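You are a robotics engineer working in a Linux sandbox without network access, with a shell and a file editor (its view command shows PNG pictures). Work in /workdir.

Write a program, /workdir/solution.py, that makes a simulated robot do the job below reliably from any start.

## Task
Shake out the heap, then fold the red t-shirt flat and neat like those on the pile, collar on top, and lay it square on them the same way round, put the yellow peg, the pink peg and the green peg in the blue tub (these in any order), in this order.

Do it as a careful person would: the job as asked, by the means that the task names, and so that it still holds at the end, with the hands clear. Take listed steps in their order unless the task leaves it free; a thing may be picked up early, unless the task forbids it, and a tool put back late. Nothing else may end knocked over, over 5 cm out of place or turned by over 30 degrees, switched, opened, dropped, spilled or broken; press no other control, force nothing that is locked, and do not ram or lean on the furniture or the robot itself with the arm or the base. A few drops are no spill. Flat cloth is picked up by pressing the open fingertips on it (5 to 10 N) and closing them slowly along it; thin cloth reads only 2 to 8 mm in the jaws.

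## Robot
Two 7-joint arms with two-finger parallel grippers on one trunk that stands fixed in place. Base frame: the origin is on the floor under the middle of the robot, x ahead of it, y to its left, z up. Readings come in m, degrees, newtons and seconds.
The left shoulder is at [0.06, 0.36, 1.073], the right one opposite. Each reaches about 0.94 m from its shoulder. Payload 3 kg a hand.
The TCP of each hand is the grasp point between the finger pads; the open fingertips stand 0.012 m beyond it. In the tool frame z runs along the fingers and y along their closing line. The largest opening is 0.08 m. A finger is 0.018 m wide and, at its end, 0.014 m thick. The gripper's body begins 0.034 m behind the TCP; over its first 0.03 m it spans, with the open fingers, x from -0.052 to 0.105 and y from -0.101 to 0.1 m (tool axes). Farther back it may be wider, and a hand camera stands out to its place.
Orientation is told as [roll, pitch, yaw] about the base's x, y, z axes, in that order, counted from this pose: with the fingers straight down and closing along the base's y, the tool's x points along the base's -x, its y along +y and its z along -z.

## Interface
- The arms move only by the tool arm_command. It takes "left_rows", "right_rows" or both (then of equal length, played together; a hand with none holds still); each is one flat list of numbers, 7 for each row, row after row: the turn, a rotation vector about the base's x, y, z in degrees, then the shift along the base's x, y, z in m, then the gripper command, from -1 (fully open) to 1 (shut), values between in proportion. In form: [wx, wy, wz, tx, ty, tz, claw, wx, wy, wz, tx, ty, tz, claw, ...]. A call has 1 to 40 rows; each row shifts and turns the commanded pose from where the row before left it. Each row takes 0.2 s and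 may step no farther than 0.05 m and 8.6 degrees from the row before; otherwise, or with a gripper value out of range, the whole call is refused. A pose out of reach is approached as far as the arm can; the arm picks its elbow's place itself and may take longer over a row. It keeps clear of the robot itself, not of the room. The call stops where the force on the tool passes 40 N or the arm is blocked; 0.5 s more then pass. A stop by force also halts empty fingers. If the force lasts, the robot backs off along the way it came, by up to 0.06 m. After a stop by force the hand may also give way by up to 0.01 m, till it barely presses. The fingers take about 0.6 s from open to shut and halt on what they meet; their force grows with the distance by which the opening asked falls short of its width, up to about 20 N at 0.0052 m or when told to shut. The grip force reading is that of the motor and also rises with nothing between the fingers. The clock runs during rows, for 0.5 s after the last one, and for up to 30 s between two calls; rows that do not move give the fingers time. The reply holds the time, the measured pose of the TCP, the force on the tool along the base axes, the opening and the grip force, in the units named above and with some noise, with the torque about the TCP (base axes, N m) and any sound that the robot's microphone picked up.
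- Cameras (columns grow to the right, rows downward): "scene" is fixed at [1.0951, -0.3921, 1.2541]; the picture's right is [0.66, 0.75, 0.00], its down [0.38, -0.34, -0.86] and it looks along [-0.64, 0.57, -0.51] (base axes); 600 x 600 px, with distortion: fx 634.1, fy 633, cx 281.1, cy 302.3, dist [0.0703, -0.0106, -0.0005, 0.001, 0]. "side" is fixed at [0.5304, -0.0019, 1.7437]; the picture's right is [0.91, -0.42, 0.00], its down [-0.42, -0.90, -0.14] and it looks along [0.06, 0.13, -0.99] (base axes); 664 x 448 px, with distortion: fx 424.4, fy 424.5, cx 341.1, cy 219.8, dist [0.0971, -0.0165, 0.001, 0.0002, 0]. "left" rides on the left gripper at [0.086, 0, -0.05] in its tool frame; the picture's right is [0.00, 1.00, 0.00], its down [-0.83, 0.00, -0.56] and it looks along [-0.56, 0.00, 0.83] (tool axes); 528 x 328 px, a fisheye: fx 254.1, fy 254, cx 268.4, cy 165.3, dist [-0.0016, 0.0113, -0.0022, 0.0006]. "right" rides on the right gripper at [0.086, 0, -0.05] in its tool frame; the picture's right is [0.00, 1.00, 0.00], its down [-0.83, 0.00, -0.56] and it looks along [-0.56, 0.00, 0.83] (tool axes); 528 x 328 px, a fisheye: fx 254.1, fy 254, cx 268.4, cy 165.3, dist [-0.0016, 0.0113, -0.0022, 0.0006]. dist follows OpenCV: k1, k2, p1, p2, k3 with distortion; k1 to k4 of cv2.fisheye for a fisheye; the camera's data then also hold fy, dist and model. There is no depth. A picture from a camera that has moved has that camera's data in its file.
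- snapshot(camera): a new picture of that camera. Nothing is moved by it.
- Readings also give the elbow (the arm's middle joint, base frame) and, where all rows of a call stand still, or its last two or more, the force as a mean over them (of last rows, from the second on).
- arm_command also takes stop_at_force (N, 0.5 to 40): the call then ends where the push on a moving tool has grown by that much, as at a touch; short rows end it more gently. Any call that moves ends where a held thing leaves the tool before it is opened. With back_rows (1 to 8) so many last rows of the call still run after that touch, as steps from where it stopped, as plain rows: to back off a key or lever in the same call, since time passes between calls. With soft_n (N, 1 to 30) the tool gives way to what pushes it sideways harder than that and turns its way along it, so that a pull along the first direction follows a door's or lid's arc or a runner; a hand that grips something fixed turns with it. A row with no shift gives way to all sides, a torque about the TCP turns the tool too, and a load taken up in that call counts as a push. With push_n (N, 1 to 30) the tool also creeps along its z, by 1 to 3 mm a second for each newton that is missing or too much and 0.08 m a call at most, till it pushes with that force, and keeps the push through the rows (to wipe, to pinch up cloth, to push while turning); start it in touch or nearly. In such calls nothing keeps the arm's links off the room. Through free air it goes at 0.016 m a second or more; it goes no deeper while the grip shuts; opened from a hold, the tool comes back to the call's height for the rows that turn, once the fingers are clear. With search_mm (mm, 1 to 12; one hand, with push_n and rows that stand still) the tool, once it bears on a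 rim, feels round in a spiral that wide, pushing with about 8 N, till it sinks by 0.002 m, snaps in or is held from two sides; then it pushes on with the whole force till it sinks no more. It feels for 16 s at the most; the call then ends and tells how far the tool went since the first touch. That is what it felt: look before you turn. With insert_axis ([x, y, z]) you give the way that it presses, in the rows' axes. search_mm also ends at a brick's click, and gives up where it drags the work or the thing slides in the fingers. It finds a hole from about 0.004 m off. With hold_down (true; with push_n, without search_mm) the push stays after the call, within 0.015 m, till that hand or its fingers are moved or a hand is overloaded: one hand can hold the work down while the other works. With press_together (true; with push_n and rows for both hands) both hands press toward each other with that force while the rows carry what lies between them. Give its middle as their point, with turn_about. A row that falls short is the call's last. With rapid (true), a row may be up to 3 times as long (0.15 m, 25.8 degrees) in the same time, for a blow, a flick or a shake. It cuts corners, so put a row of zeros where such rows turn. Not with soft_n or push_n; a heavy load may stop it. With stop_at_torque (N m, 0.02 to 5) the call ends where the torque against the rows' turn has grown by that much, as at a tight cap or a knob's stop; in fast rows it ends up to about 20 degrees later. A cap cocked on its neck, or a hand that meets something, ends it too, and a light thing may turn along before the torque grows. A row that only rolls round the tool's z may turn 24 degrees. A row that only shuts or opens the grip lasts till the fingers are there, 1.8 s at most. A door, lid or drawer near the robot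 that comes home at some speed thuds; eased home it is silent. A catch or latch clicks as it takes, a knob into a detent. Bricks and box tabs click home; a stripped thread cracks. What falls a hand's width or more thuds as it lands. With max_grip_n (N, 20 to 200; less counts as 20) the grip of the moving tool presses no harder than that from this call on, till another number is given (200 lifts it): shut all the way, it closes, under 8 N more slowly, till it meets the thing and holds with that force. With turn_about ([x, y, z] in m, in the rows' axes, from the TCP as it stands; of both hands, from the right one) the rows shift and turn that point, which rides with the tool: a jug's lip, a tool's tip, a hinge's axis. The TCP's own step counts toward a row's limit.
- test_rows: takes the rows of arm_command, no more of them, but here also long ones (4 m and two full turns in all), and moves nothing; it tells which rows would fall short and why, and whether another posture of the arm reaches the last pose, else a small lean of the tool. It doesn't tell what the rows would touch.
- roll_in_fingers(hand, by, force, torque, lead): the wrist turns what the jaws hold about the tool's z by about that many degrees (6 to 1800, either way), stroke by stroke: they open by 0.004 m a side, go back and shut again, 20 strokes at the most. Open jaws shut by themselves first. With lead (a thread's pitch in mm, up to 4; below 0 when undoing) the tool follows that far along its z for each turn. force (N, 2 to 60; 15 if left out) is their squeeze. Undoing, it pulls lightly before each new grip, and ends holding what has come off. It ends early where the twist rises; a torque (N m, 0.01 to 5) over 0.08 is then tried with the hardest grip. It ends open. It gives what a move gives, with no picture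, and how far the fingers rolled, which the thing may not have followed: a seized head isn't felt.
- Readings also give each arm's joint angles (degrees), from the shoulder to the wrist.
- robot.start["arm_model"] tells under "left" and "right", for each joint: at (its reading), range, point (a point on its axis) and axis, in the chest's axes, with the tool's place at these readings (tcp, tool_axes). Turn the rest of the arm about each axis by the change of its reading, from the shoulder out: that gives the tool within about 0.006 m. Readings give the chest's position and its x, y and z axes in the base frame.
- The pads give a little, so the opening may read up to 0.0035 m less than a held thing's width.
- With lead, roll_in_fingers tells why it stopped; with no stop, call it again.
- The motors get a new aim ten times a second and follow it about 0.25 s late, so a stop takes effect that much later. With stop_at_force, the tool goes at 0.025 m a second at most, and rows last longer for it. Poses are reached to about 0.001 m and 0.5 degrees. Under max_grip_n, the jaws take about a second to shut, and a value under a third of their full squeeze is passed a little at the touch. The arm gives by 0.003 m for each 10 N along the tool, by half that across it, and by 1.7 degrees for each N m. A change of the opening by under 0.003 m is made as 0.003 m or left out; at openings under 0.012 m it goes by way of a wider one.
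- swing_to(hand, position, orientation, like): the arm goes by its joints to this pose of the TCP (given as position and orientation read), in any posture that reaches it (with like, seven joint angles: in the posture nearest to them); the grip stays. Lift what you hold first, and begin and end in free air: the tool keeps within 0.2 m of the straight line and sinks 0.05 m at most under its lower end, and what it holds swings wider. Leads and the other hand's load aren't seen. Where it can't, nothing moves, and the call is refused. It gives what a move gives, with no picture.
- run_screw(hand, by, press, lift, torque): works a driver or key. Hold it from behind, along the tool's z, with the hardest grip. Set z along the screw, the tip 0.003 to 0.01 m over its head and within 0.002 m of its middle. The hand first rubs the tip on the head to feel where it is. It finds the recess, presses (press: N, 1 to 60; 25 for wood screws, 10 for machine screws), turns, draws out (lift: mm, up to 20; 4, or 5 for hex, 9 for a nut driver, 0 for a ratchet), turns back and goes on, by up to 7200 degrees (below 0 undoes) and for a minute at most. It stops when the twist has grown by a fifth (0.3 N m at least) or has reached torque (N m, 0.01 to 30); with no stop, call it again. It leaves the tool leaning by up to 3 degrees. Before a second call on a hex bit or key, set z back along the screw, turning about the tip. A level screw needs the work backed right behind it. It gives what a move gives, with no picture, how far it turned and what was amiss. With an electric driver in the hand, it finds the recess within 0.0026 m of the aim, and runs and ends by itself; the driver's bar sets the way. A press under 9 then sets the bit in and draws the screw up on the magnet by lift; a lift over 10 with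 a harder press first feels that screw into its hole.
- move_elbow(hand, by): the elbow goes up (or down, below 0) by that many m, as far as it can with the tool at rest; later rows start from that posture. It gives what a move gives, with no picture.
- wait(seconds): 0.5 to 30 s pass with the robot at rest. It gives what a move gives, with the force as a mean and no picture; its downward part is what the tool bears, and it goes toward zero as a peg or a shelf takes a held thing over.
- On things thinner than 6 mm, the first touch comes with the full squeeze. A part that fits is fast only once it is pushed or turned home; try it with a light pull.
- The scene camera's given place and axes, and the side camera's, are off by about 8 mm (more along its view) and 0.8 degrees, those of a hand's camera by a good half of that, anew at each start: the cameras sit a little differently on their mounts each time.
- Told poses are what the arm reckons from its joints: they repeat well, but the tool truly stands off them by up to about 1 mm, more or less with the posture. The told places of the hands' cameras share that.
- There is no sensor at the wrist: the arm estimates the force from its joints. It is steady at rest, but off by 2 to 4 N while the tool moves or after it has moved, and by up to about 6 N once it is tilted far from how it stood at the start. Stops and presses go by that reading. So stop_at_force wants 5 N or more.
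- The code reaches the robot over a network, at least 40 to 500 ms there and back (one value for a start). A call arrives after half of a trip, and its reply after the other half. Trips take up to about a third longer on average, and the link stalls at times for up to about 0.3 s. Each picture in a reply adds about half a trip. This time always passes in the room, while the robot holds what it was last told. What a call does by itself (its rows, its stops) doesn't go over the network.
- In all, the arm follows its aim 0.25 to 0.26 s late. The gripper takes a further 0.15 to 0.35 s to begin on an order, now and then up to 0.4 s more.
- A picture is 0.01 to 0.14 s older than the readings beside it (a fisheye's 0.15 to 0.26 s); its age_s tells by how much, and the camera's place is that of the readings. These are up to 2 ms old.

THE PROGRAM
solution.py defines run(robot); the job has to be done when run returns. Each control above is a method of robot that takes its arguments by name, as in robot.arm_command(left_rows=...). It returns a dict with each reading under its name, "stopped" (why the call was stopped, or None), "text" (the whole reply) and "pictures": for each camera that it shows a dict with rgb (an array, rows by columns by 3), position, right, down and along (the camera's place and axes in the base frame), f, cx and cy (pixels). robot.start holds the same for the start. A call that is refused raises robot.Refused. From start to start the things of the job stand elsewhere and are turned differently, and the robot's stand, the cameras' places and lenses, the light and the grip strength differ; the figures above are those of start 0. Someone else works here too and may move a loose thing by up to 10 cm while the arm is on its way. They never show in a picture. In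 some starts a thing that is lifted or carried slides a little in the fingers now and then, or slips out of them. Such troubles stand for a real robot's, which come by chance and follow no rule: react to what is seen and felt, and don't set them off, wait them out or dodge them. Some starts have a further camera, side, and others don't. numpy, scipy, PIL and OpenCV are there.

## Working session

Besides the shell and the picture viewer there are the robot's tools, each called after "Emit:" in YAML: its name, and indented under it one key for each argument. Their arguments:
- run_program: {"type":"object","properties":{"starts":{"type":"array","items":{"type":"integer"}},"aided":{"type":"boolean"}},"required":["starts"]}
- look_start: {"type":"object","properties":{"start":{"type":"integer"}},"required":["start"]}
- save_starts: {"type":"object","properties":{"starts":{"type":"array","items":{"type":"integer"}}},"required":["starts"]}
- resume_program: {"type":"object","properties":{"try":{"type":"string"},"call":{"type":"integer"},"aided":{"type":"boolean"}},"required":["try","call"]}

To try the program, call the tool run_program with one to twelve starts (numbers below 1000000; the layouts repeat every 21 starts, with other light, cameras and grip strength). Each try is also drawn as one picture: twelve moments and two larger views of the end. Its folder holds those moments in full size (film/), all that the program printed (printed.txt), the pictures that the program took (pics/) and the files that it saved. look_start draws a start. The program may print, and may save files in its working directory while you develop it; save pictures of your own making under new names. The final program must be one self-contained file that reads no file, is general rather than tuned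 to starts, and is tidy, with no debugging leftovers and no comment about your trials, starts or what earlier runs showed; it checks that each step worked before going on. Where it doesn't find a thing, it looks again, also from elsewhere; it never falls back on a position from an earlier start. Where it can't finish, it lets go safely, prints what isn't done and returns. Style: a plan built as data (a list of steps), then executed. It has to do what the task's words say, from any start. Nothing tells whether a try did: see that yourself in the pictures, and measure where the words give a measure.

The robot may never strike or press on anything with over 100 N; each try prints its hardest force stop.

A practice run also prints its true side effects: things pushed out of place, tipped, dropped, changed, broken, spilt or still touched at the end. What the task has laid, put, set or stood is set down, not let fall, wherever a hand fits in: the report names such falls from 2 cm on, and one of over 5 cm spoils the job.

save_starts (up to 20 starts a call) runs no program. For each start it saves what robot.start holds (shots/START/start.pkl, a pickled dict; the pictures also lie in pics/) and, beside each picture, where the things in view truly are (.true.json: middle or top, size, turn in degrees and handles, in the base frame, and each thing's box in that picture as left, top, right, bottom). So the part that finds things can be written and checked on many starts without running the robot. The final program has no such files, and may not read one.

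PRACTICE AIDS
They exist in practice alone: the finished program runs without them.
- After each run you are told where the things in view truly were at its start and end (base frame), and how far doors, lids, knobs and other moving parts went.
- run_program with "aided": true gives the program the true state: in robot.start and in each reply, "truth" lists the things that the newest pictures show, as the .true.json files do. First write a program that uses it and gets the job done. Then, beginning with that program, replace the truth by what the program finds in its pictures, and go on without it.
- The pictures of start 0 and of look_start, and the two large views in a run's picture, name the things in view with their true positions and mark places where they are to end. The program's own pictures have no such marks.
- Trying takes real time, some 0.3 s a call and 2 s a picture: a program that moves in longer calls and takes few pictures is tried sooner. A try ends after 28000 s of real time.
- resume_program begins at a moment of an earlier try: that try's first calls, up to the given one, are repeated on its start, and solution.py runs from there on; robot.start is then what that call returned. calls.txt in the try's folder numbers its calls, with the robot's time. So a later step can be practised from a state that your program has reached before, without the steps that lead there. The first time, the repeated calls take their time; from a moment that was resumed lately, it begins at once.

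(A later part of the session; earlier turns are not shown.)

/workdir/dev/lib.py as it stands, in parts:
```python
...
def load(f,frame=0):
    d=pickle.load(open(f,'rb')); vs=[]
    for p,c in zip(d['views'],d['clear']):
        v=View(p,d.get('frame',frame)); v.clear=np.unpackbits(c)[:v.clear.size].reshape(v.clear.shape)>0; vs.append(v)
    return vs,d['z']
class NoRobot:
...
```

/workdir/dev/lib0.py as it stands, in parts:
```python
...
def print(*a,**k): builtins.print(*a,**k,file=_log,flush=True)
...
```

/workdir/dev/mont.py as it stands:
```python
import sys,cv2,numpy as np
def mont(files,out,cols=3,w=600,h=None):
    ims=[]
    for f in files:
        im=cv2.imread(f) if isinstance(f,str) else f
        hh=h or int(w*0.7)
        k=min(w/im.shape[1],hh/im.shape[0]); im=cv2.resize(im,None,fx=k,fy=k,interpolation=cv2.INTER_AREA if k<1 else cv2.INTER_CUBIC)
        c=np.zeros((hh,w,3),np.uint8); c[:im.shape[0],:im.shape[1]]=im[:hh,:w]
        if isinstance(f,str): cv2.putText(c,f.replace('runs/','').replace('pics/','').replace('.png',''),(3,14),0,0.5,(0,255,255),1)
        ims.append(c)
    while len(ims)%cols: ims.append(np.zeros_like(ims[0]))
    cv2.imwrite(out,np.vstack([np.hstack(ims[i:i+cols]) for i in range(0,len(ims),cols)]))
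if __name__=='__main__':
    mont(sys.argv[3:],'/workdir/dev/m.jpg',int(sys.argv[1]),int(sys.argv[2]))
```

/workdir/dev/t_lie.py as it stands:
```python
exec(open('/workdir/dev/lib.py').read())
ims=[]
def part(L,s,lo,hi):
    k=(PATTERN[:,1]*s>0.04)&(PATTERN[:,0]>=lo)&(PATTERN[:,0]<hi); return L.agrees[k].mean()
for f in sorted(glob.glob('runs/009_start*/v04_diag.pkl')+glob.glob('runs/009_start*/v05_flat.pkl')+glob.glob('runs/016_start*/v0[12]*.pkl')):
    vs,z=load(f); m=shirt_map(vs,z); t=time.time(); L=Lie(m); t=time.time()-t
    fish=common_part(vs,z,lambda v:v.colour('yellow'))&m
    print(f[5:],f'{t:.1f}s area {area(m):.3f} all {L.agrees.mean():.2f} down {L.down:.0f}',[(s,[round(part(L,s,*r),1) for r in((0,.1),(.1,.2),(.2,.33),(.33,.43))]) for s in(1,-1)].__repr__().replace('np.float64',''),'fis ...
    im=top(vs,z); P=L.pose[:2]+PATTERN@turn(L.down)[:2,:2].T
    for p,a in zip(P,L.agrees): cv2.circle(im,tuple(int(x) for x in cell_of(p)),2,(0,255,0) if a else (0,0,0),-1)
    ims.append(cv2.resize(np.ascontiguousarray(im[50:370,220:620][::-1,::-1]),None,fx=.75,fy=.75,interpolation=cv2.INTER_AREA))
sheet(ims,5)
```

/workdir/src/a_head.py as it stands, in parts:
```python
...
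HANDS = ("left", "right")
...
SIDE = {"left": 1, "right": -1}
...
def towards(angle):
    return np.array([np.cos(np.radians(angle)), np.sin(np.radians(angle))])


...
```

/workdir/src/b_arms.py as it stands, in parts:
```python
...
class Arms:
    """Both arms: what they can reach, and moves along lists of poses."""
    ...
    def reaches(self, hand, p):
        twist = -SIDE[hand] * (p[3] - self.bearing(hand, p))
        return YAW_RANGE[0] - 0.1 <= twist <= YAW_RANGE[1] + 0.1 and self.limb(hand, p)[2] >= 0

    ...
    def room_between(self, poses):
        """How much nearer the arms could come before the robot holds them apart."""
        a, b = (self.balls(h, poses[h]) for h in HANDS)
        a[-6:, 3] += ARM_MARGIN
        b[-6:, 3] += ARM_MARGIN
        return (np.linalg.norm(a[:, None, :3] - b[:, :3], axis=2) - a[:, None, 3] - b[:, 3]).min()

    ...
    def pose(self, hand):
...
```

View /workdir/dev/m.jpg

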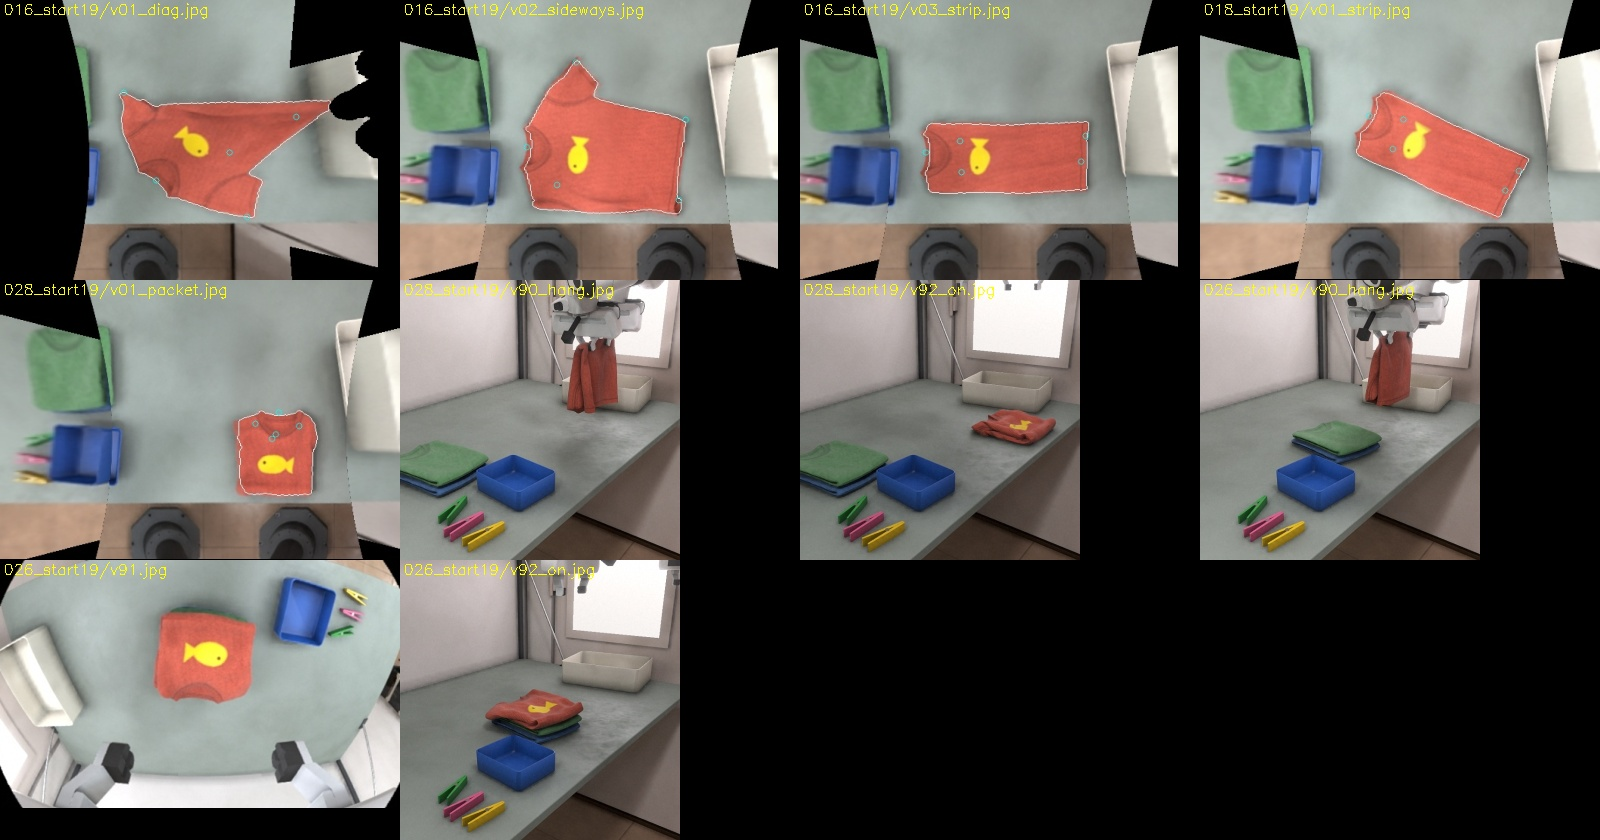

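```bash
cd /workdir && python3 dev/t_lie.py; ls runs/009_start2; cat runs/009_start2/log.txt | cut -c1-220 | head -70
```

```text
009_start0/v04_diag.pkl 0.3s area 0.100 all 0.43 down 44 [(1, [(1.0), (0.9), (0.4), (0.1)]), (-1, [(0.9), (0.0), (0.0), (0.0)])] fish 0.0000 
009_start0/v05_flat.pkl 0.3s area 0.101 all 0.28 down 101 [(1, [(0.0), (0.3), (0.8), (0.7)]), (-1, [(0.0), (0.0), (0.1), (0.2)])] fish 0.0000 
009_start1/v04_diag.pkl 0.3s area 0.125 all 0.39 down 185 [(1, [(0.0), (0.4), (1.0), (0.7)]), (-1, [(0.1), (0.1), (0.2), (0.7)])] fish 0.0039 [ 0.131 -0.013]
009_start1/v05_flat.pkl 0.3s area 0.082 all 0.24 down 255 [(1, [(0.7), (0.7), (0.5), (0.0)]), (-1, [(0.0), (0.0), (0.0), (0.0)])] fish 0.0030 [0.152 0.047]
009_start15/v04_diag.pkl 0.3s area 0.094 all 0.34 down 320 [(1, [(0.2), (0.0), (0.0), (0.0)]), (-1, [(0.9), (0.9), (1.0), (0.1)])] fish 0.0000 
009_start19/v04_diag.pkl 0.3s area 0.104 all 0.42 down 318 [(1, [(0.3), (0.0), (0.0), (0.0)]), (-1, [(0.9), (0.9), (1.0), (0.2)])] fish 0.0036 [0.144 0.001]
009_start19/v05_flat.pkl 0.3s area 0.112 all 0.60 down 1 [(1, [(0.0), (0.5), (1.0), (1.0)]), (-1, [(0.0), (0.9), (1.0), (0.8)])] fish 0.0029 [0.157 0.003]
009_start20/v04_diag.pkl 0.2s area 0.085 all 0.41 down 45 [(1, [(1.0), (1.0), (0.2), (0.0)]), (-1, [(0.8), (0.0), (0.0), (0.0)])] fish 0.0000 
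009_start20/v05_flat.pkl 0.2s area 0.107 all 0.30 down 41 [(1, [(0.9), (0.5), (0.5), (0.0)]), (-1, [(0.3), (0.1), (0.5), (0.0)])] fish 0.0000 
009_start3/v04_diag.pkl 0.2s area 0.096 all 0.37 down 177 [(1, [(0.0), (0.0), (0.8), (1.0)]), (-1, [(0.0), (0.0), (0.2), (0.8)])] fish 0.0036 [ 0.175 -0.002]
009_start3/v05_flat.pkl 0.2s area 0.088 all 0.43 down 224 [(1, [(0.9), (1.0), (1.0), (0.6)]), (-1, [(0.0), (0.0), (0.0), (0.0)])] fish 0.0000 
009_start7/v04_diag.pkl 0.2s area 0.112 all 0.34 down 317 [(1, [(0.2), (0.0), (0.0), (0.0)]), (-1, [(0.6), (0.8), (0.9), (0.3)])] fish 0.0000 
009_start7/v05_flat.pkl 0.3s area 0.105 all 0.44 down 87 [(1, [(0.1), (0.1), (1.0), (0.7)]), (-1, [(0.0), (0.1), (1.0), (0.8)])] fish 0.0000 
016_start19/v01_diag.pkl 0.3s area 0.106 all 0.38 down 319 [(1, [(0.8), (0.0), (0.0), (0.0)]), (-1, [(0.8), (0.9), (0.5), (0.1)])] fish 0.0040 [0.153 0.   ]
016_start19/v02_sideways.pkl 0.3s area 0.121 all 0.39 down 260 [(1, [(0.7), (0.6), (1.0), (0.9)]), (-1, [(0.0), (0.0), (0.0), (0.0)])] fish 0.0032 [0.157 0.006]
calls.txt
film
film.png
log.txt
pics
printed.txt
solution.py
v01_heap.jpg
v01_heap.pkl
v02_trail.jpg
v02_trail.pkl
  #1 t=3.2 w=2  L[0.679 0.09  1.169][  0   0 -90]F[-1.9  1.8 -0.9] 80.0mm 0.1N R[ 0.68 -0.31  1.17][ 0  0 90]F[1.6 0.2 0.3] 80.0mm 0.2N  
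heap area 0.029439999999999997 own [[0.846, -0.105, 0.741], [0.774, -0.114, 0.741], [0.718, -0.011, 0.741], [0.822, -0.186, 0.741], [0.683, -0.087, 0.745]] 0.2
  #4 t=5.8 w=6  L[0.549 0.251 1.12 ][  0   0 -60]F[-4.7  2.4 -2.5] 80.0mm 0.1N  
take right [ 0.719 -0.01   0.752 97.639 -0.     0.   ] -82.36117435498777
  #5 t=9.3 w=12  R[ 0.719 -0.009  0.765][ 0  0 98]F[ 0.7 -0.2 -0.2] 60.0mm 0.0N  
  #6 t=11.4 w=24 {'push_n': 7} R[ 0.719 -0.009  0.752][ 0  0 98]F[ 0.2 -0.6 -0.2] 29.4mm 0.1N stopped in row 6 (right hand): the force on the tool passed its limit at 40 N (the reading 
  #7 t=17.7 w=66  L[0.55 0.25 1.12][  0   0 -60]F[-3.3  1.1 -1.5] 80.0mm 0.1N R[ 0.659 -0.01   1.359][ 24   5 -71]F[ 0.4  0.7 -2. ] 3.6mm 36.7N  
  #8 t=21.0 w=88 {'rapid': True} R[ 0.659 -0.009  1.36 ][ 25   5 -71]F[-0.1  0.6 -1.4] 3.6mm 36.7N  
hang [[0.717, 0.044, 0.903], [0.614, -0.02, 1.065], [0.661, -0.002, 1.349], [0.629, 0.02, 0.909], [0.599, -0.066, 1.14]]
  #9 t=25.1 w=126  R[ 0.63  -0.38   0.901][  0   0 -73]F[ 0.1  1.4 -1. ] 3.6mm 36.7N  
  #10 t=27.7 w=144  L[0.68  0.09  1.169][  0   0 -90]F[-0.4  1.1 -1.2] 80.0mm 0.0N  
trail area 0.06465599999999999 own [[0.701, 0.027, 0.746], [0.586, -0.145, 0.742], [0.628, -0.375, 0.887], [0.628, -0.016, 0.741], [0.616, -0.239, 0.742]] 0.32
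take left [   0.71     0.014    0.752 -101.027    1.913    9.815] -101.02737008289262
  #12 t=31.8 w=172  L[0.711 0.014 0.764][   0   10 -101]F[-2.5  1.6 -1. ] 60.0mm 0.1N  
  #13 t=33.9 w=198 {'push_n': 7} L[0.712 0.016 0.753][   0   10 -102]F[-3.2  1.2 -1.6] 47.4mm 0.3N stopped in row 6 (left hand): the force on the tool passed its limit at 40 N (the readings 
  #14 t=35.4 w=217  R[ 0.63 -0.38  0.9 ][  0   0 -73]F[ 0.   0.  -1.3] 59.6mm 0.1N  
  #15 t=40.1 w=229  L[ 0.659 -0.211  1.359][  41  -32 -102]F[-2.   2.2  0.5] 0.0mm 28.7N R[ 0.551 -0.47   1.12 ][ 0  0 60]F[ 0.7 -0.2 -1. ] 79.6mm 0.0N  
TROUBLE empty
```

View /workdir/dev/m.jpg

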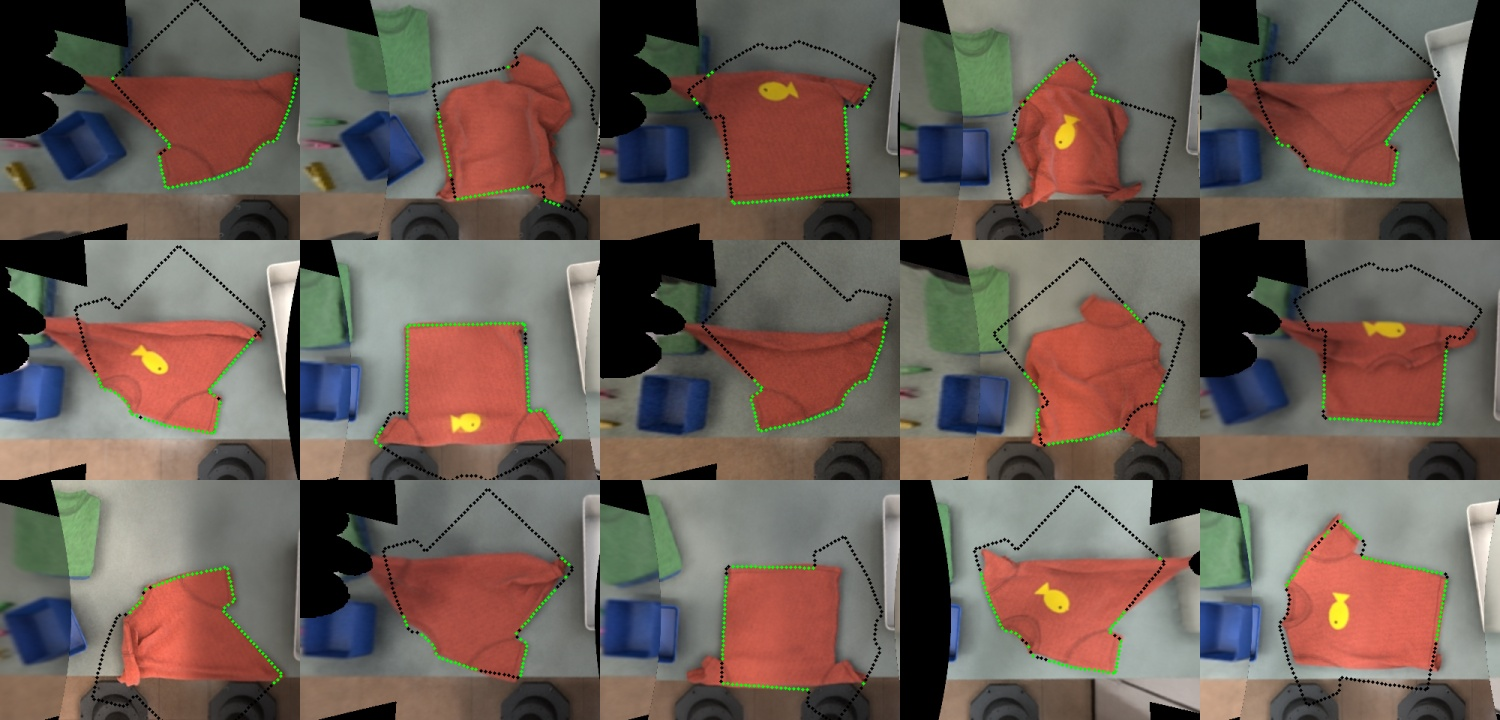

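```bash
cd /workdir && tail -22 runs/018_start19/solution.py | cut -c1-200; cat runs/018_start19/log.txt | cut -c1-250; echo; cat runs/025_start19/log.txt | cut -c1-250; echo; cat runs/026_start19/log.txt | cut -c1-700; ls shots; nproc
```

```text
def pile_look(j, c, tag):
    arms = j.arms
    arms.move({'left': arms.leaning('left', (c[0] - 0.06, c[1]), 1.1, 0)}, gaps={'left': FULL_GAP}, rest=1)
    v = [j.view('left')]; m = shirt_map(v, 0.795)
    note(tag, ' area ', area(m), 'own', j.robot.own().round(3).tolist())
    dump(tag, v, 0.795, mask=m, marks=j.robot.own()[:, :2])

def run(robot):
    robot = Spy(robot); j = Job(robot); arms = j.arms; T = 0.74
    try:
        j.mid = -0.01
        lay_strip(j, np.array([0.6, 0.0]), -25, 1, 0.403)
        mask = j.look(tag='strip')
        c, s, a = rect(mask, 65); note(c, s, a)
        spine = c + towards(a) * (s[0] / 2 - 0.217); w = s[1] - 0.03
        spine_pinch(j, spine, a, w, T)
        j.pairs(abreast(j, spine, a, w, T + 0.12, splay=14), abreast(j, spine, a - 10, w, T + 0.28, splay=14), abreast(j, (0.70, -0.1), 0, w, T + 0.28, splay=12), speed=0.12)
        shot(j, '0_hang')
        lay_packet(j, np.array([0.55, -0.13]), 0, w, T)
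        mask = j.look(tag='packet'); note(rect(mask, 0))
    except Exception as e:
        note('TROUBLE', traceback.format_exc()); print(e)
  #1 t=141.9 w=324  L[0.839 0.11  0.771][  10    1 -115]F[-1. -2.  0.] 3.2mm 35.2N R[ 0.669 -0.255  0.771][ 0  0 65]F[-1.8 -0.8  3. ] 4.5mm 6.1N  
  #2 t=143.4 w=332  L[0.839 0.111 0.771][  10    1 -115]F[-0.3 -0.8 -0.4] 40.2mm 0.1N R[ 0.669 -0.255  0.77 ][ 0  0 65]F[-0.4 -0.1  1. ] 40.3mm 0.2N  
  #3 t=145.1 w=338  L[0.84  0.111 0.871][  10    1 -115]F[ 0.  -1.  -1.1] 40.2mm 0.1N R[ 0.668 -0.255  0.87 ][ 0  0 65]F[ 1.1  0.3 -0.4] 40.3mm 0.0N  
  #4 t=147.9 w=340  L[0.679 0.19  1.171][  0   0 -90]F[-0.3 -1.3 -0.6] 80.0mm 0.1N R[ 0.681 -0.21   1.171][ 0  0 90]F[-0.1  1.6  1.2] 80.0mm 0.0N  
strip area 0.07677199999999999 own [[0.594, -0.21, 0.741], [0.647, -0.246, 0.741], [0.705, 0.088, 0.75], [0.783, 0.06, 0.741], [0.792, 0.151, 0.742]] 0.54
[ 0.687 -0.038] [0.436 0.187] 65.29176330566406
spine 0.0516 18 10 0.06020784466103318
  #7 t=152.9 w=347  L[0.581 0.012 0.94 ][  0 -18 -25]F[-0.8 -1.  -0.7] 40.0mm 0.1N R[ 0.789 -0.092  0.948][  0  -9 152]F[-0.8  0.2  0.1] 40.0mm 0.1N  
TROUBLE Traceback (most recent call last):
  File "solution.py", line 656, in run
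    spine_pinch(j, spine, a, w, T)
    ~~~~~~~~~~~^^^^^^^^^^^^^^^^^^^
  File "solution.py", line 622, in spine_pinch
    arms.move({h: [wide[h], at_height(p, z + 0.08), at_height(p, z + 0.04), at_height(p, z + 0.027)] for h, p in ps.items()},
    ~~~~~~~~~^^^^^^^^^^^^^^^^^^^^^^^^^^^^^^^^^^^^^^^^^^^^^^^^^^^^^^^^^^^^^^^^^^^^^^^^^^^^^^^^^^^^^^^^^^^^^^^^^^^^^^^^^^^^^^^^
              gaps={h: gap for h in ps}, speed=(0.24, 0.2, 0.2, 0.06))
              ^^^^^^^^^^^^^^^^^^^^^^^^^^^^^^^^^^^^^^^^^^^^^^^^^^^^^^^^
  File "solution.py", line 203, in move
    raise Trouble(f"the {h} hand fell short of {w[-1].round(3)} at {self.pose(h).round(3)}")
<run_path>.Trouble: the left hand fell short of [  0.616  -0.005   0.767 -24.708  16.352  -7.524] at [  0.581   0.012   0.94  -24.7    16.444  -7.563]


  #1 t=180.1 w=3  R[ 0.55 -0.37  1.12][ 0  0 60]F[-0.7  0.7  2. ] 79.5mm 0.1N  
  #2 t=183.5 w=6  L[0.749 0.38  1.121][0 0 0]F[-0.4 -1.4 -1.2] 79.7mm 0.1N  
0 [('gree', [0.867, 0.389, 0.771], 4.0), ('blue', [0.871, 0.393, 0.75], 3.0)] [0.645, 0.342, 0.765]
pile [0.869 0.388] [0.216 0.181] 5.7105937004089355
shove left [0.869 0.388 5.711] [ 0.85  0.11 -8.  ] ideal 0.015 offset -0.015
  #4 t=188.8 w=11  L[0.843 0.51  0.763][  5  -5 -84]F[-0.4 -0.4 -0.2] 79.7mm 0.1N  
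  #5 t=197.1 w=21  L[0.832 0.236 0.883][  5  -5 -98]F[-0.3 -0.5 -0.8] 79.7mm 0.0N  
  #6 t=200.9 w=23  L[0.741 0.11  1.121][0 0 0]F[ 0.1 -0.3 -1.2] 79.7mm 0.0N  
1 [('gree', [0.869, 0.113, 0.771], -8.0), ('blue', [0.87, 0.107, 0.75], -9.0)] [0.645, 0.342, 0.765]
pile [0.87  0.111] [0.215 0.181] -6.340187072753906
  #8 t=206.1 w=29  L[0.779 0.12  0.788][ 12   0 -96]F[ 0.8 -1.3 -0.5] 79.7mm 0.1N  
  #9 t=208.3 w=32 {'push_n': 10} L[0.781 0.12  0.779][ 13   0 -96]F[-5.1 -0.4  7.6] 79.4mm 0.0N  
  #10 t=216.8 w=47 {'push_n': 10} L[0.677 0.12  0.777][ 14   0 -96]F[ 5.9 -0.9 11.8] 80.0mm 1.4N  
  #11 t=218.2 w=49  L[0.672 0.121 0.869][ 12   0 -96]F[ 0.3 -1.  -1.6] 79.7mm 0.1N  
  #12 t=222.1 w=52  L[0.665 0.109 1.12 ][0 0 0]F[-0.1 -1.3 -1.3] 79.7mm 0.0N  
2 [('gree', [0.765, 0.111, 0.771], -9.0), ('blue', [0.772, 0.105, 0.75], -11.0)] [0.645, 0.342, 0.765]
pile [0.767 0.109] [0.217 0.181] -7.1250152587890625
  #14 t=226.1 w=56  L[0.679 0.191 1.17 ][  0   0 -90]F[-0.5 -1.  -1. ] 79.7mm 0.0N R[ 0.68 -0.21  1.17][ 0  0 90]F[-0.2 -0.3  1.3] 79.5mm 0.0N  
packet area 0.0433 own [[0.731, -0.077, 0.745], [0.717, -0.211, 0.748], [0.681, -0.117, 0.755], [0.707, -0.119, 0.75], [0.746, -0.143, 0.742]] 0.3
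[ 0.639 -0.131] [0.222 0.226] 0.0

spine 0.03967637471106403 18 18 0.050476374711064025
  #1 t=230.8 w=51  L[ 0.546 -0.066  0.77 ][  4 -18 -91]F[-1.5 -1.8 -0.2] 49.8mm 0.1N R[ 0.546 -0.196  0.77 ][ -4 -18  91]F[1.2 0.1 1.9] 49.6mm 0.0N  
  #2 t=234.3 w=76 {'push_n': 11} L[ 0.55  -0.072  0.761][  5 -18 -91]F[ 0.9 -1.9 12.4] 6.7mm 34.8N R[ 0.549 -0.192  0.761][ -5 -18  91]F[ 0.5 -0.8 11.1] 8.5mm 11.3N  
  #3 t=238.3 w=100  L[ 0.697 -0.033  1.033][ -1 -24 -90]F[ 0.  -3.3 -1.8] 6.6mm 34.8N R[ 0.698 -0.164  1.035][  1 -24  90]F[0.  1.1 0.4] 8.2mm 10.0N  
  #5 t=242.0 w=122  L[0.808 0.165 1.05 ][  0 -24 -98]F[-1.5 -1.9 -0.3] 6.6mm 34.8N R[0.791 0.036 1.051][ -3 -24  83]F[0.5 0.7 0. ] 8.2mm 9.9N  
  #6 t=247.4 w=161  L[0.693 0.185 0.812][  0 -18 -98]F[ 0.9 -1.7 -0.6] 6.4mm 34.7N R[0.674 0.056 0.811][  0 -18  82]F[0.6 0.8 0.6] 8.0mm 8.7N  
  #7 t=248.9 w=173  L[0.693 0.185 0.812][  0 -18 -98]F[ 0.7 -1.2 -0.5] 40.3mm 0.0N R[0.674 0.056 0.811][  0 -18  82]F[0.1 0.5 0.7] 40.0mm 0.0N  
  #8 t=250.5 w=183  L[0.693 0.185 0.912][  0 -18 -98]F[ 0.7 -1.4 -1.4] 40.3mm 0.1N R[0.674 0.056 0.911][  0 -18  82]F[1.2 1.7 0.6] 40.0mm 0.0N  
  #9 t=253.8 w=185  R[ 0.55  -0.37   1.121][ 0  0 60]F[0.3 1.5 0.7] 40.0mm 0.0N  
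  #10 t=257.8 w=189  L[0.657 0.108 1.12 ][0 0 0]F[-0.1 -1.2 -0.5] 80.0mm 0.1N  
1 [('gree', [0.765, 0.111, 0.771], -9.0), ('blue', [0.772, 0.105, 0.75], -11.0)] [0.645, 0.342, 0.765]
red (array([0.762, 0.11 ]), array([0.217, 0.23 ]), -3.5763320922851562) [0.762 0.109] {'name': 'small red t-shirt', 'centre': [0.76, 0.113, 0.793], 'corners': [[0.831, -0.012, 0.778], [0.863, 0.215, 0.781], [0.677, 0.216, 0.804], [0.658, 0.027, 0.788]], 'top_z': 0.814, 'own_corners': [[0.857, 0.135, 0.79], [0.84, 0.022, 0.79], [0.799, 0.122, 0.793], [0.826, 0.117, 0.79]], 'lies_open': 0.31, 'neck': [0.87, 0.094, 0.783]}
0
1
10
11
12
13
14
15
16
17
18
19
2
20
21
22
23
24
25
26
27
28
29
3
30
31
32
33
34
35
36
37
38
39
4
5
6
7
8
9
2
```

```bash
cd /workdir && cat > dev/t_spine.py <<'EOF'
exec(open('/workdir/dev/lib.py').read())
a=Arms(NoRobot())
def best(centre,facing,w=0.095,z=0.76,roll=0):
    out=[]
    for sl,sr in itertools.product(range(0,36,2),repeat=2):
        ps={}
        for h,s in(('left',sl),('right',sr)):
            n=towards(facing+90*SIDE[h]); ps[h]=pose(centre+n*w/2,z,facing-90*SIDE[h],-n*s+towards(facing)*roll)
        if all(a.reaches(h,ps[h]) for h in HANDS):
            r=a.room_between(ps)
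            if r>-0.003: out.append((max(sl,sr)+0.1*abs(sl-sr),sl,sr,round(r,3)))
    return min(out)[1:] if out else None
for mid in(-0.11,-0.06,0,0.03,0.06,0.09):
    print(mid,[(sk,cx,best(np.array([cx,mid]),sk)) for sk,cx in((65,0.69),(-65,0.69),(60,0.705),(-60,0.705),(70,0.675),(-70,0.675))])
print(best(np.array([0.687,-0.038]),65))
for y in(-0.24,-0.13,-0.06): print(y,best(np.array([0.546,y]),0,roll=4))
EOF
python3 dev/t_spine.py | sed 's/np.float64//g'; python3 - <<'EOF'
import json
for n in range(21):
    t={x['name']:x for x in json.load(open(f'/workdir/shots/{n}/pics/000_side.true.json'))['things']} if __import__('os').path.exists(f'/workdir/shots/{n}/pics/000_side.true.json') else {x['name']:x for x in json.load(open(f'/workdir/shots/{n}/pics/000_scene.true.json'))['things']}
    print(n,[(k[:12],[round(c,2) for c in v['centre'][:2]],v.get('yaw')) for k,v in t.items() if any(s in k for s in('red','folded green','tub','basket','green peg'))])
EOF
```

```text
-0.11 [(65, 0.69, (20, 20, (0.0))), (-65, 0.69, None), (60, 0.705, (18, 18, (0.0))), (-60, 0.705, None), (70, 0.675, (22, 22, (0.001))), (-70, 0.675, None)]
-0.06 [(65, 0.69, (18, 18, (-0.001))), (-65, 0.69, (2, 28, (0.001))), (60, 0.705, (16, 16, (-0.001))), (-60, 0.705, None), (70, 0.675, (20, 20, (-0.001))), (-70, 0.675, (6, 26, (0.001)))]
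0 [(65, 0.69, (18, 14, (0.001))), (-65, 0.69, (14, 18, (0.001))), (60, 0.705, (20, 10, (0.001))), (-60, 0.705, (10, 20, (0.001))), (70, 0.675, (20, 16, (-0.0))), (-70, 0.675, (16, 20, (-0.0)))]
0.03 [(65, 0.69, (22, 8, (-0.001))), (-65, 0.69, (18, 18, (0.003))), (60, 0.705, (24, 4, (0.0))), (-60, 0.705, (16, 16, (0.003))), (70, 0.675, (20, 12, (-0.003))), (-70, 0.675, (20, 20, (0.002)))]
0.06 [(65, 0.69, (28, 2, (0.001))), (-65, 0.69, (18, 18, (-0.001))), (60, 0.705, None), (-60, 0.705, (16, 16, (-0.001))), (70, 0.675, (26, 6, (0.001))), (-70, 0.675, (20, 20, (-0.001)))]
0.09 [(65, 0.69, None), (-65, 0.69, (20, 20, (0.003))), (60, 0.705, None), (-60, 0.705, (18, 18, (0.003))), (70, 0.675, None), (-70, 0.675, (22, 22, (0.004)))]
(18, 18, (0.002))
-0.24 (12, 12, (0.001))
-0.13 (12, 12, (0.001))
-0.06 (12, 12, (0.001))Traceback (most recent call last):
  File "<stdin>", line 4, in <module>
KeyError: 'centre'
```

```bash
cd /workdir && python3 - <<'EOF'
import json,os,glob
for n in range(21):
    t={}
    for f in glob.glob(f'/workdir/shots/{n}/pics/*.true.json'):
        t.update({x['name']:x for x in json.load(open(f))['things']})
    print(n,*[f"{k[:10]}:{v['centre'][0]:.2f},{v['centre'][1]:.2f},{v.get('yaw')}" for k,v in sorted(t.items()) if 'centre' in v and any(s in k for s in('red','folded green','tub','basket','green peg'))])
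print({k:v for k,v in t.items() if 'bask' in k or 'centre' not in v})
EOF
grep -h LANE runs/030_start*/log.txt; ls runs/030_start0; python3 dev/mont.py 4 400 runs/030_start*/v02*.jpg
```

```text
0 blue tub:0.64,0.19,-58.0 green peg:0.70,0.36,-90.0 small red :0.77,-0.11,None
1 blue tub:0.63,0.26,-89.0 green peg:0.70,0.44,-104.0 small red :0.77,-0.04,None
2 blue tub:0.61,0.22,-97.0 green peg:0.69,0.38,-92.0 small red :0.77,-0.11,None
3 blue tub:0.64,0.29,-67.0 folded gre:0.89,0.27,-95.0 green peg:0.69,0.45,-70.0 small red :0.77,-0.06,None
4 blue tub:0.62,0.28,-76.0 green peg:0.70,0.44,-91.0 small red :0.77,-0.04,None
5 blue tub:0.62,0.28,-72.0 green peg:0.69,0.47,-105.0 small red :0.77,-0.01,None
6 blue tub:0.61,0.21,-86.0 green peg:0.70,0.38,-111.0 small red :0.77,-0.11,None
7 blue tub:0.64,0.30,-94.0 green peg:0.68,0.45,-96.0 small red :0.77,-0.04,None
8 blue tub:0.63,0.32,-85.0 green peg:0.71,0.50,-59.0 small red :0.77,-0.01,None
9 green peg:0.79,-0.17,-136.0 small red :0.54,-0.55,None
10 blue tub:0.64,0.32,-57.0 green peg:0.68,0.47,-94.0 small red :0.77,0.01,None
11 blue tub:0.61,0.24,-88.0 green peg:0.68,0.39,-85.0 small red :0.77,-0.11,None
12 blue tub:0.60,0.23,-87.0 green peg:0.71,0.40,-97.0 small red :0.77,-0.11,None
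13 blue tub:0.61,0.29,-83.0 green peg:0.70,0.45,-101.0 small red :0.77,-0.01,None
14 blue tub:0.63,0.23,-113.0 green peg:0.69,0.40,-86.0 small red :0.77,-0.11,None
15 blue tub:0.62,0.33,-85.0 green peg:0.69,0.52,-86.0 small red :0.77,0.06,None
16 blue tub:0.66,-0.20,-128.0 green peg:0.82,-0.16,-134.0 small red :0.54,-0.55,None
17 blue tub:0.62,0.37,-88.0 green peg:0.68,0.50,-100.0 small red :0.77,-0.01,None
18 blue tub:0.62,0.19,-75.0 green peg:0.68,0.35,-86.0 small red :0.77,-0.11,None
19 blue tub:0.65,0.34,-96.0 green peg:0.69,0.48,-74.0 small red :0.77,-0.01,None
20 blue tub:0.61,0.22,-97.0 folded gre:0.85,0.24,-90.0 green peg:0.70,0.41,-88.0 small red :0.77,-0.09,None
{'peg tub': {'name': 'peg tub', 'top': [0.609, 0.218, 0.744], 'size': [0.114, 0.134], 'yaw': -97.0}}
LANE [-0.356  0.124] 0.4800000000000004
LANE [-0.342  0.172] 0.5140000000000005
LANE [-0.236  0.252] 0.48800000000000043
LANE [-0.374  0.158] 0.5320000000000005
LANE [-0.404  0.16 ] 0.5640000000000005
LANE [-0.334  0.216] 0.5500000000000005
LANE [-0.346  0.196] 0.5424140719773556
LANE [-0.238  0.22 ] 0.4580000000000004
LANE [-0.358  0.146] 0.5040000000000004
LANE [-0.314  0.246] 0.5600000000000005
LANE [-0.302  0.238] 0.5400000000000005
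LANE [-0.278  0.23 ] 0.5080000000000005
calls.txt
film
film.png
log.txt
pics
printed.txt
solution.py
v01_first.jpg
v01_first.pkl
v02_look.jpg
v02_look.pkl
```

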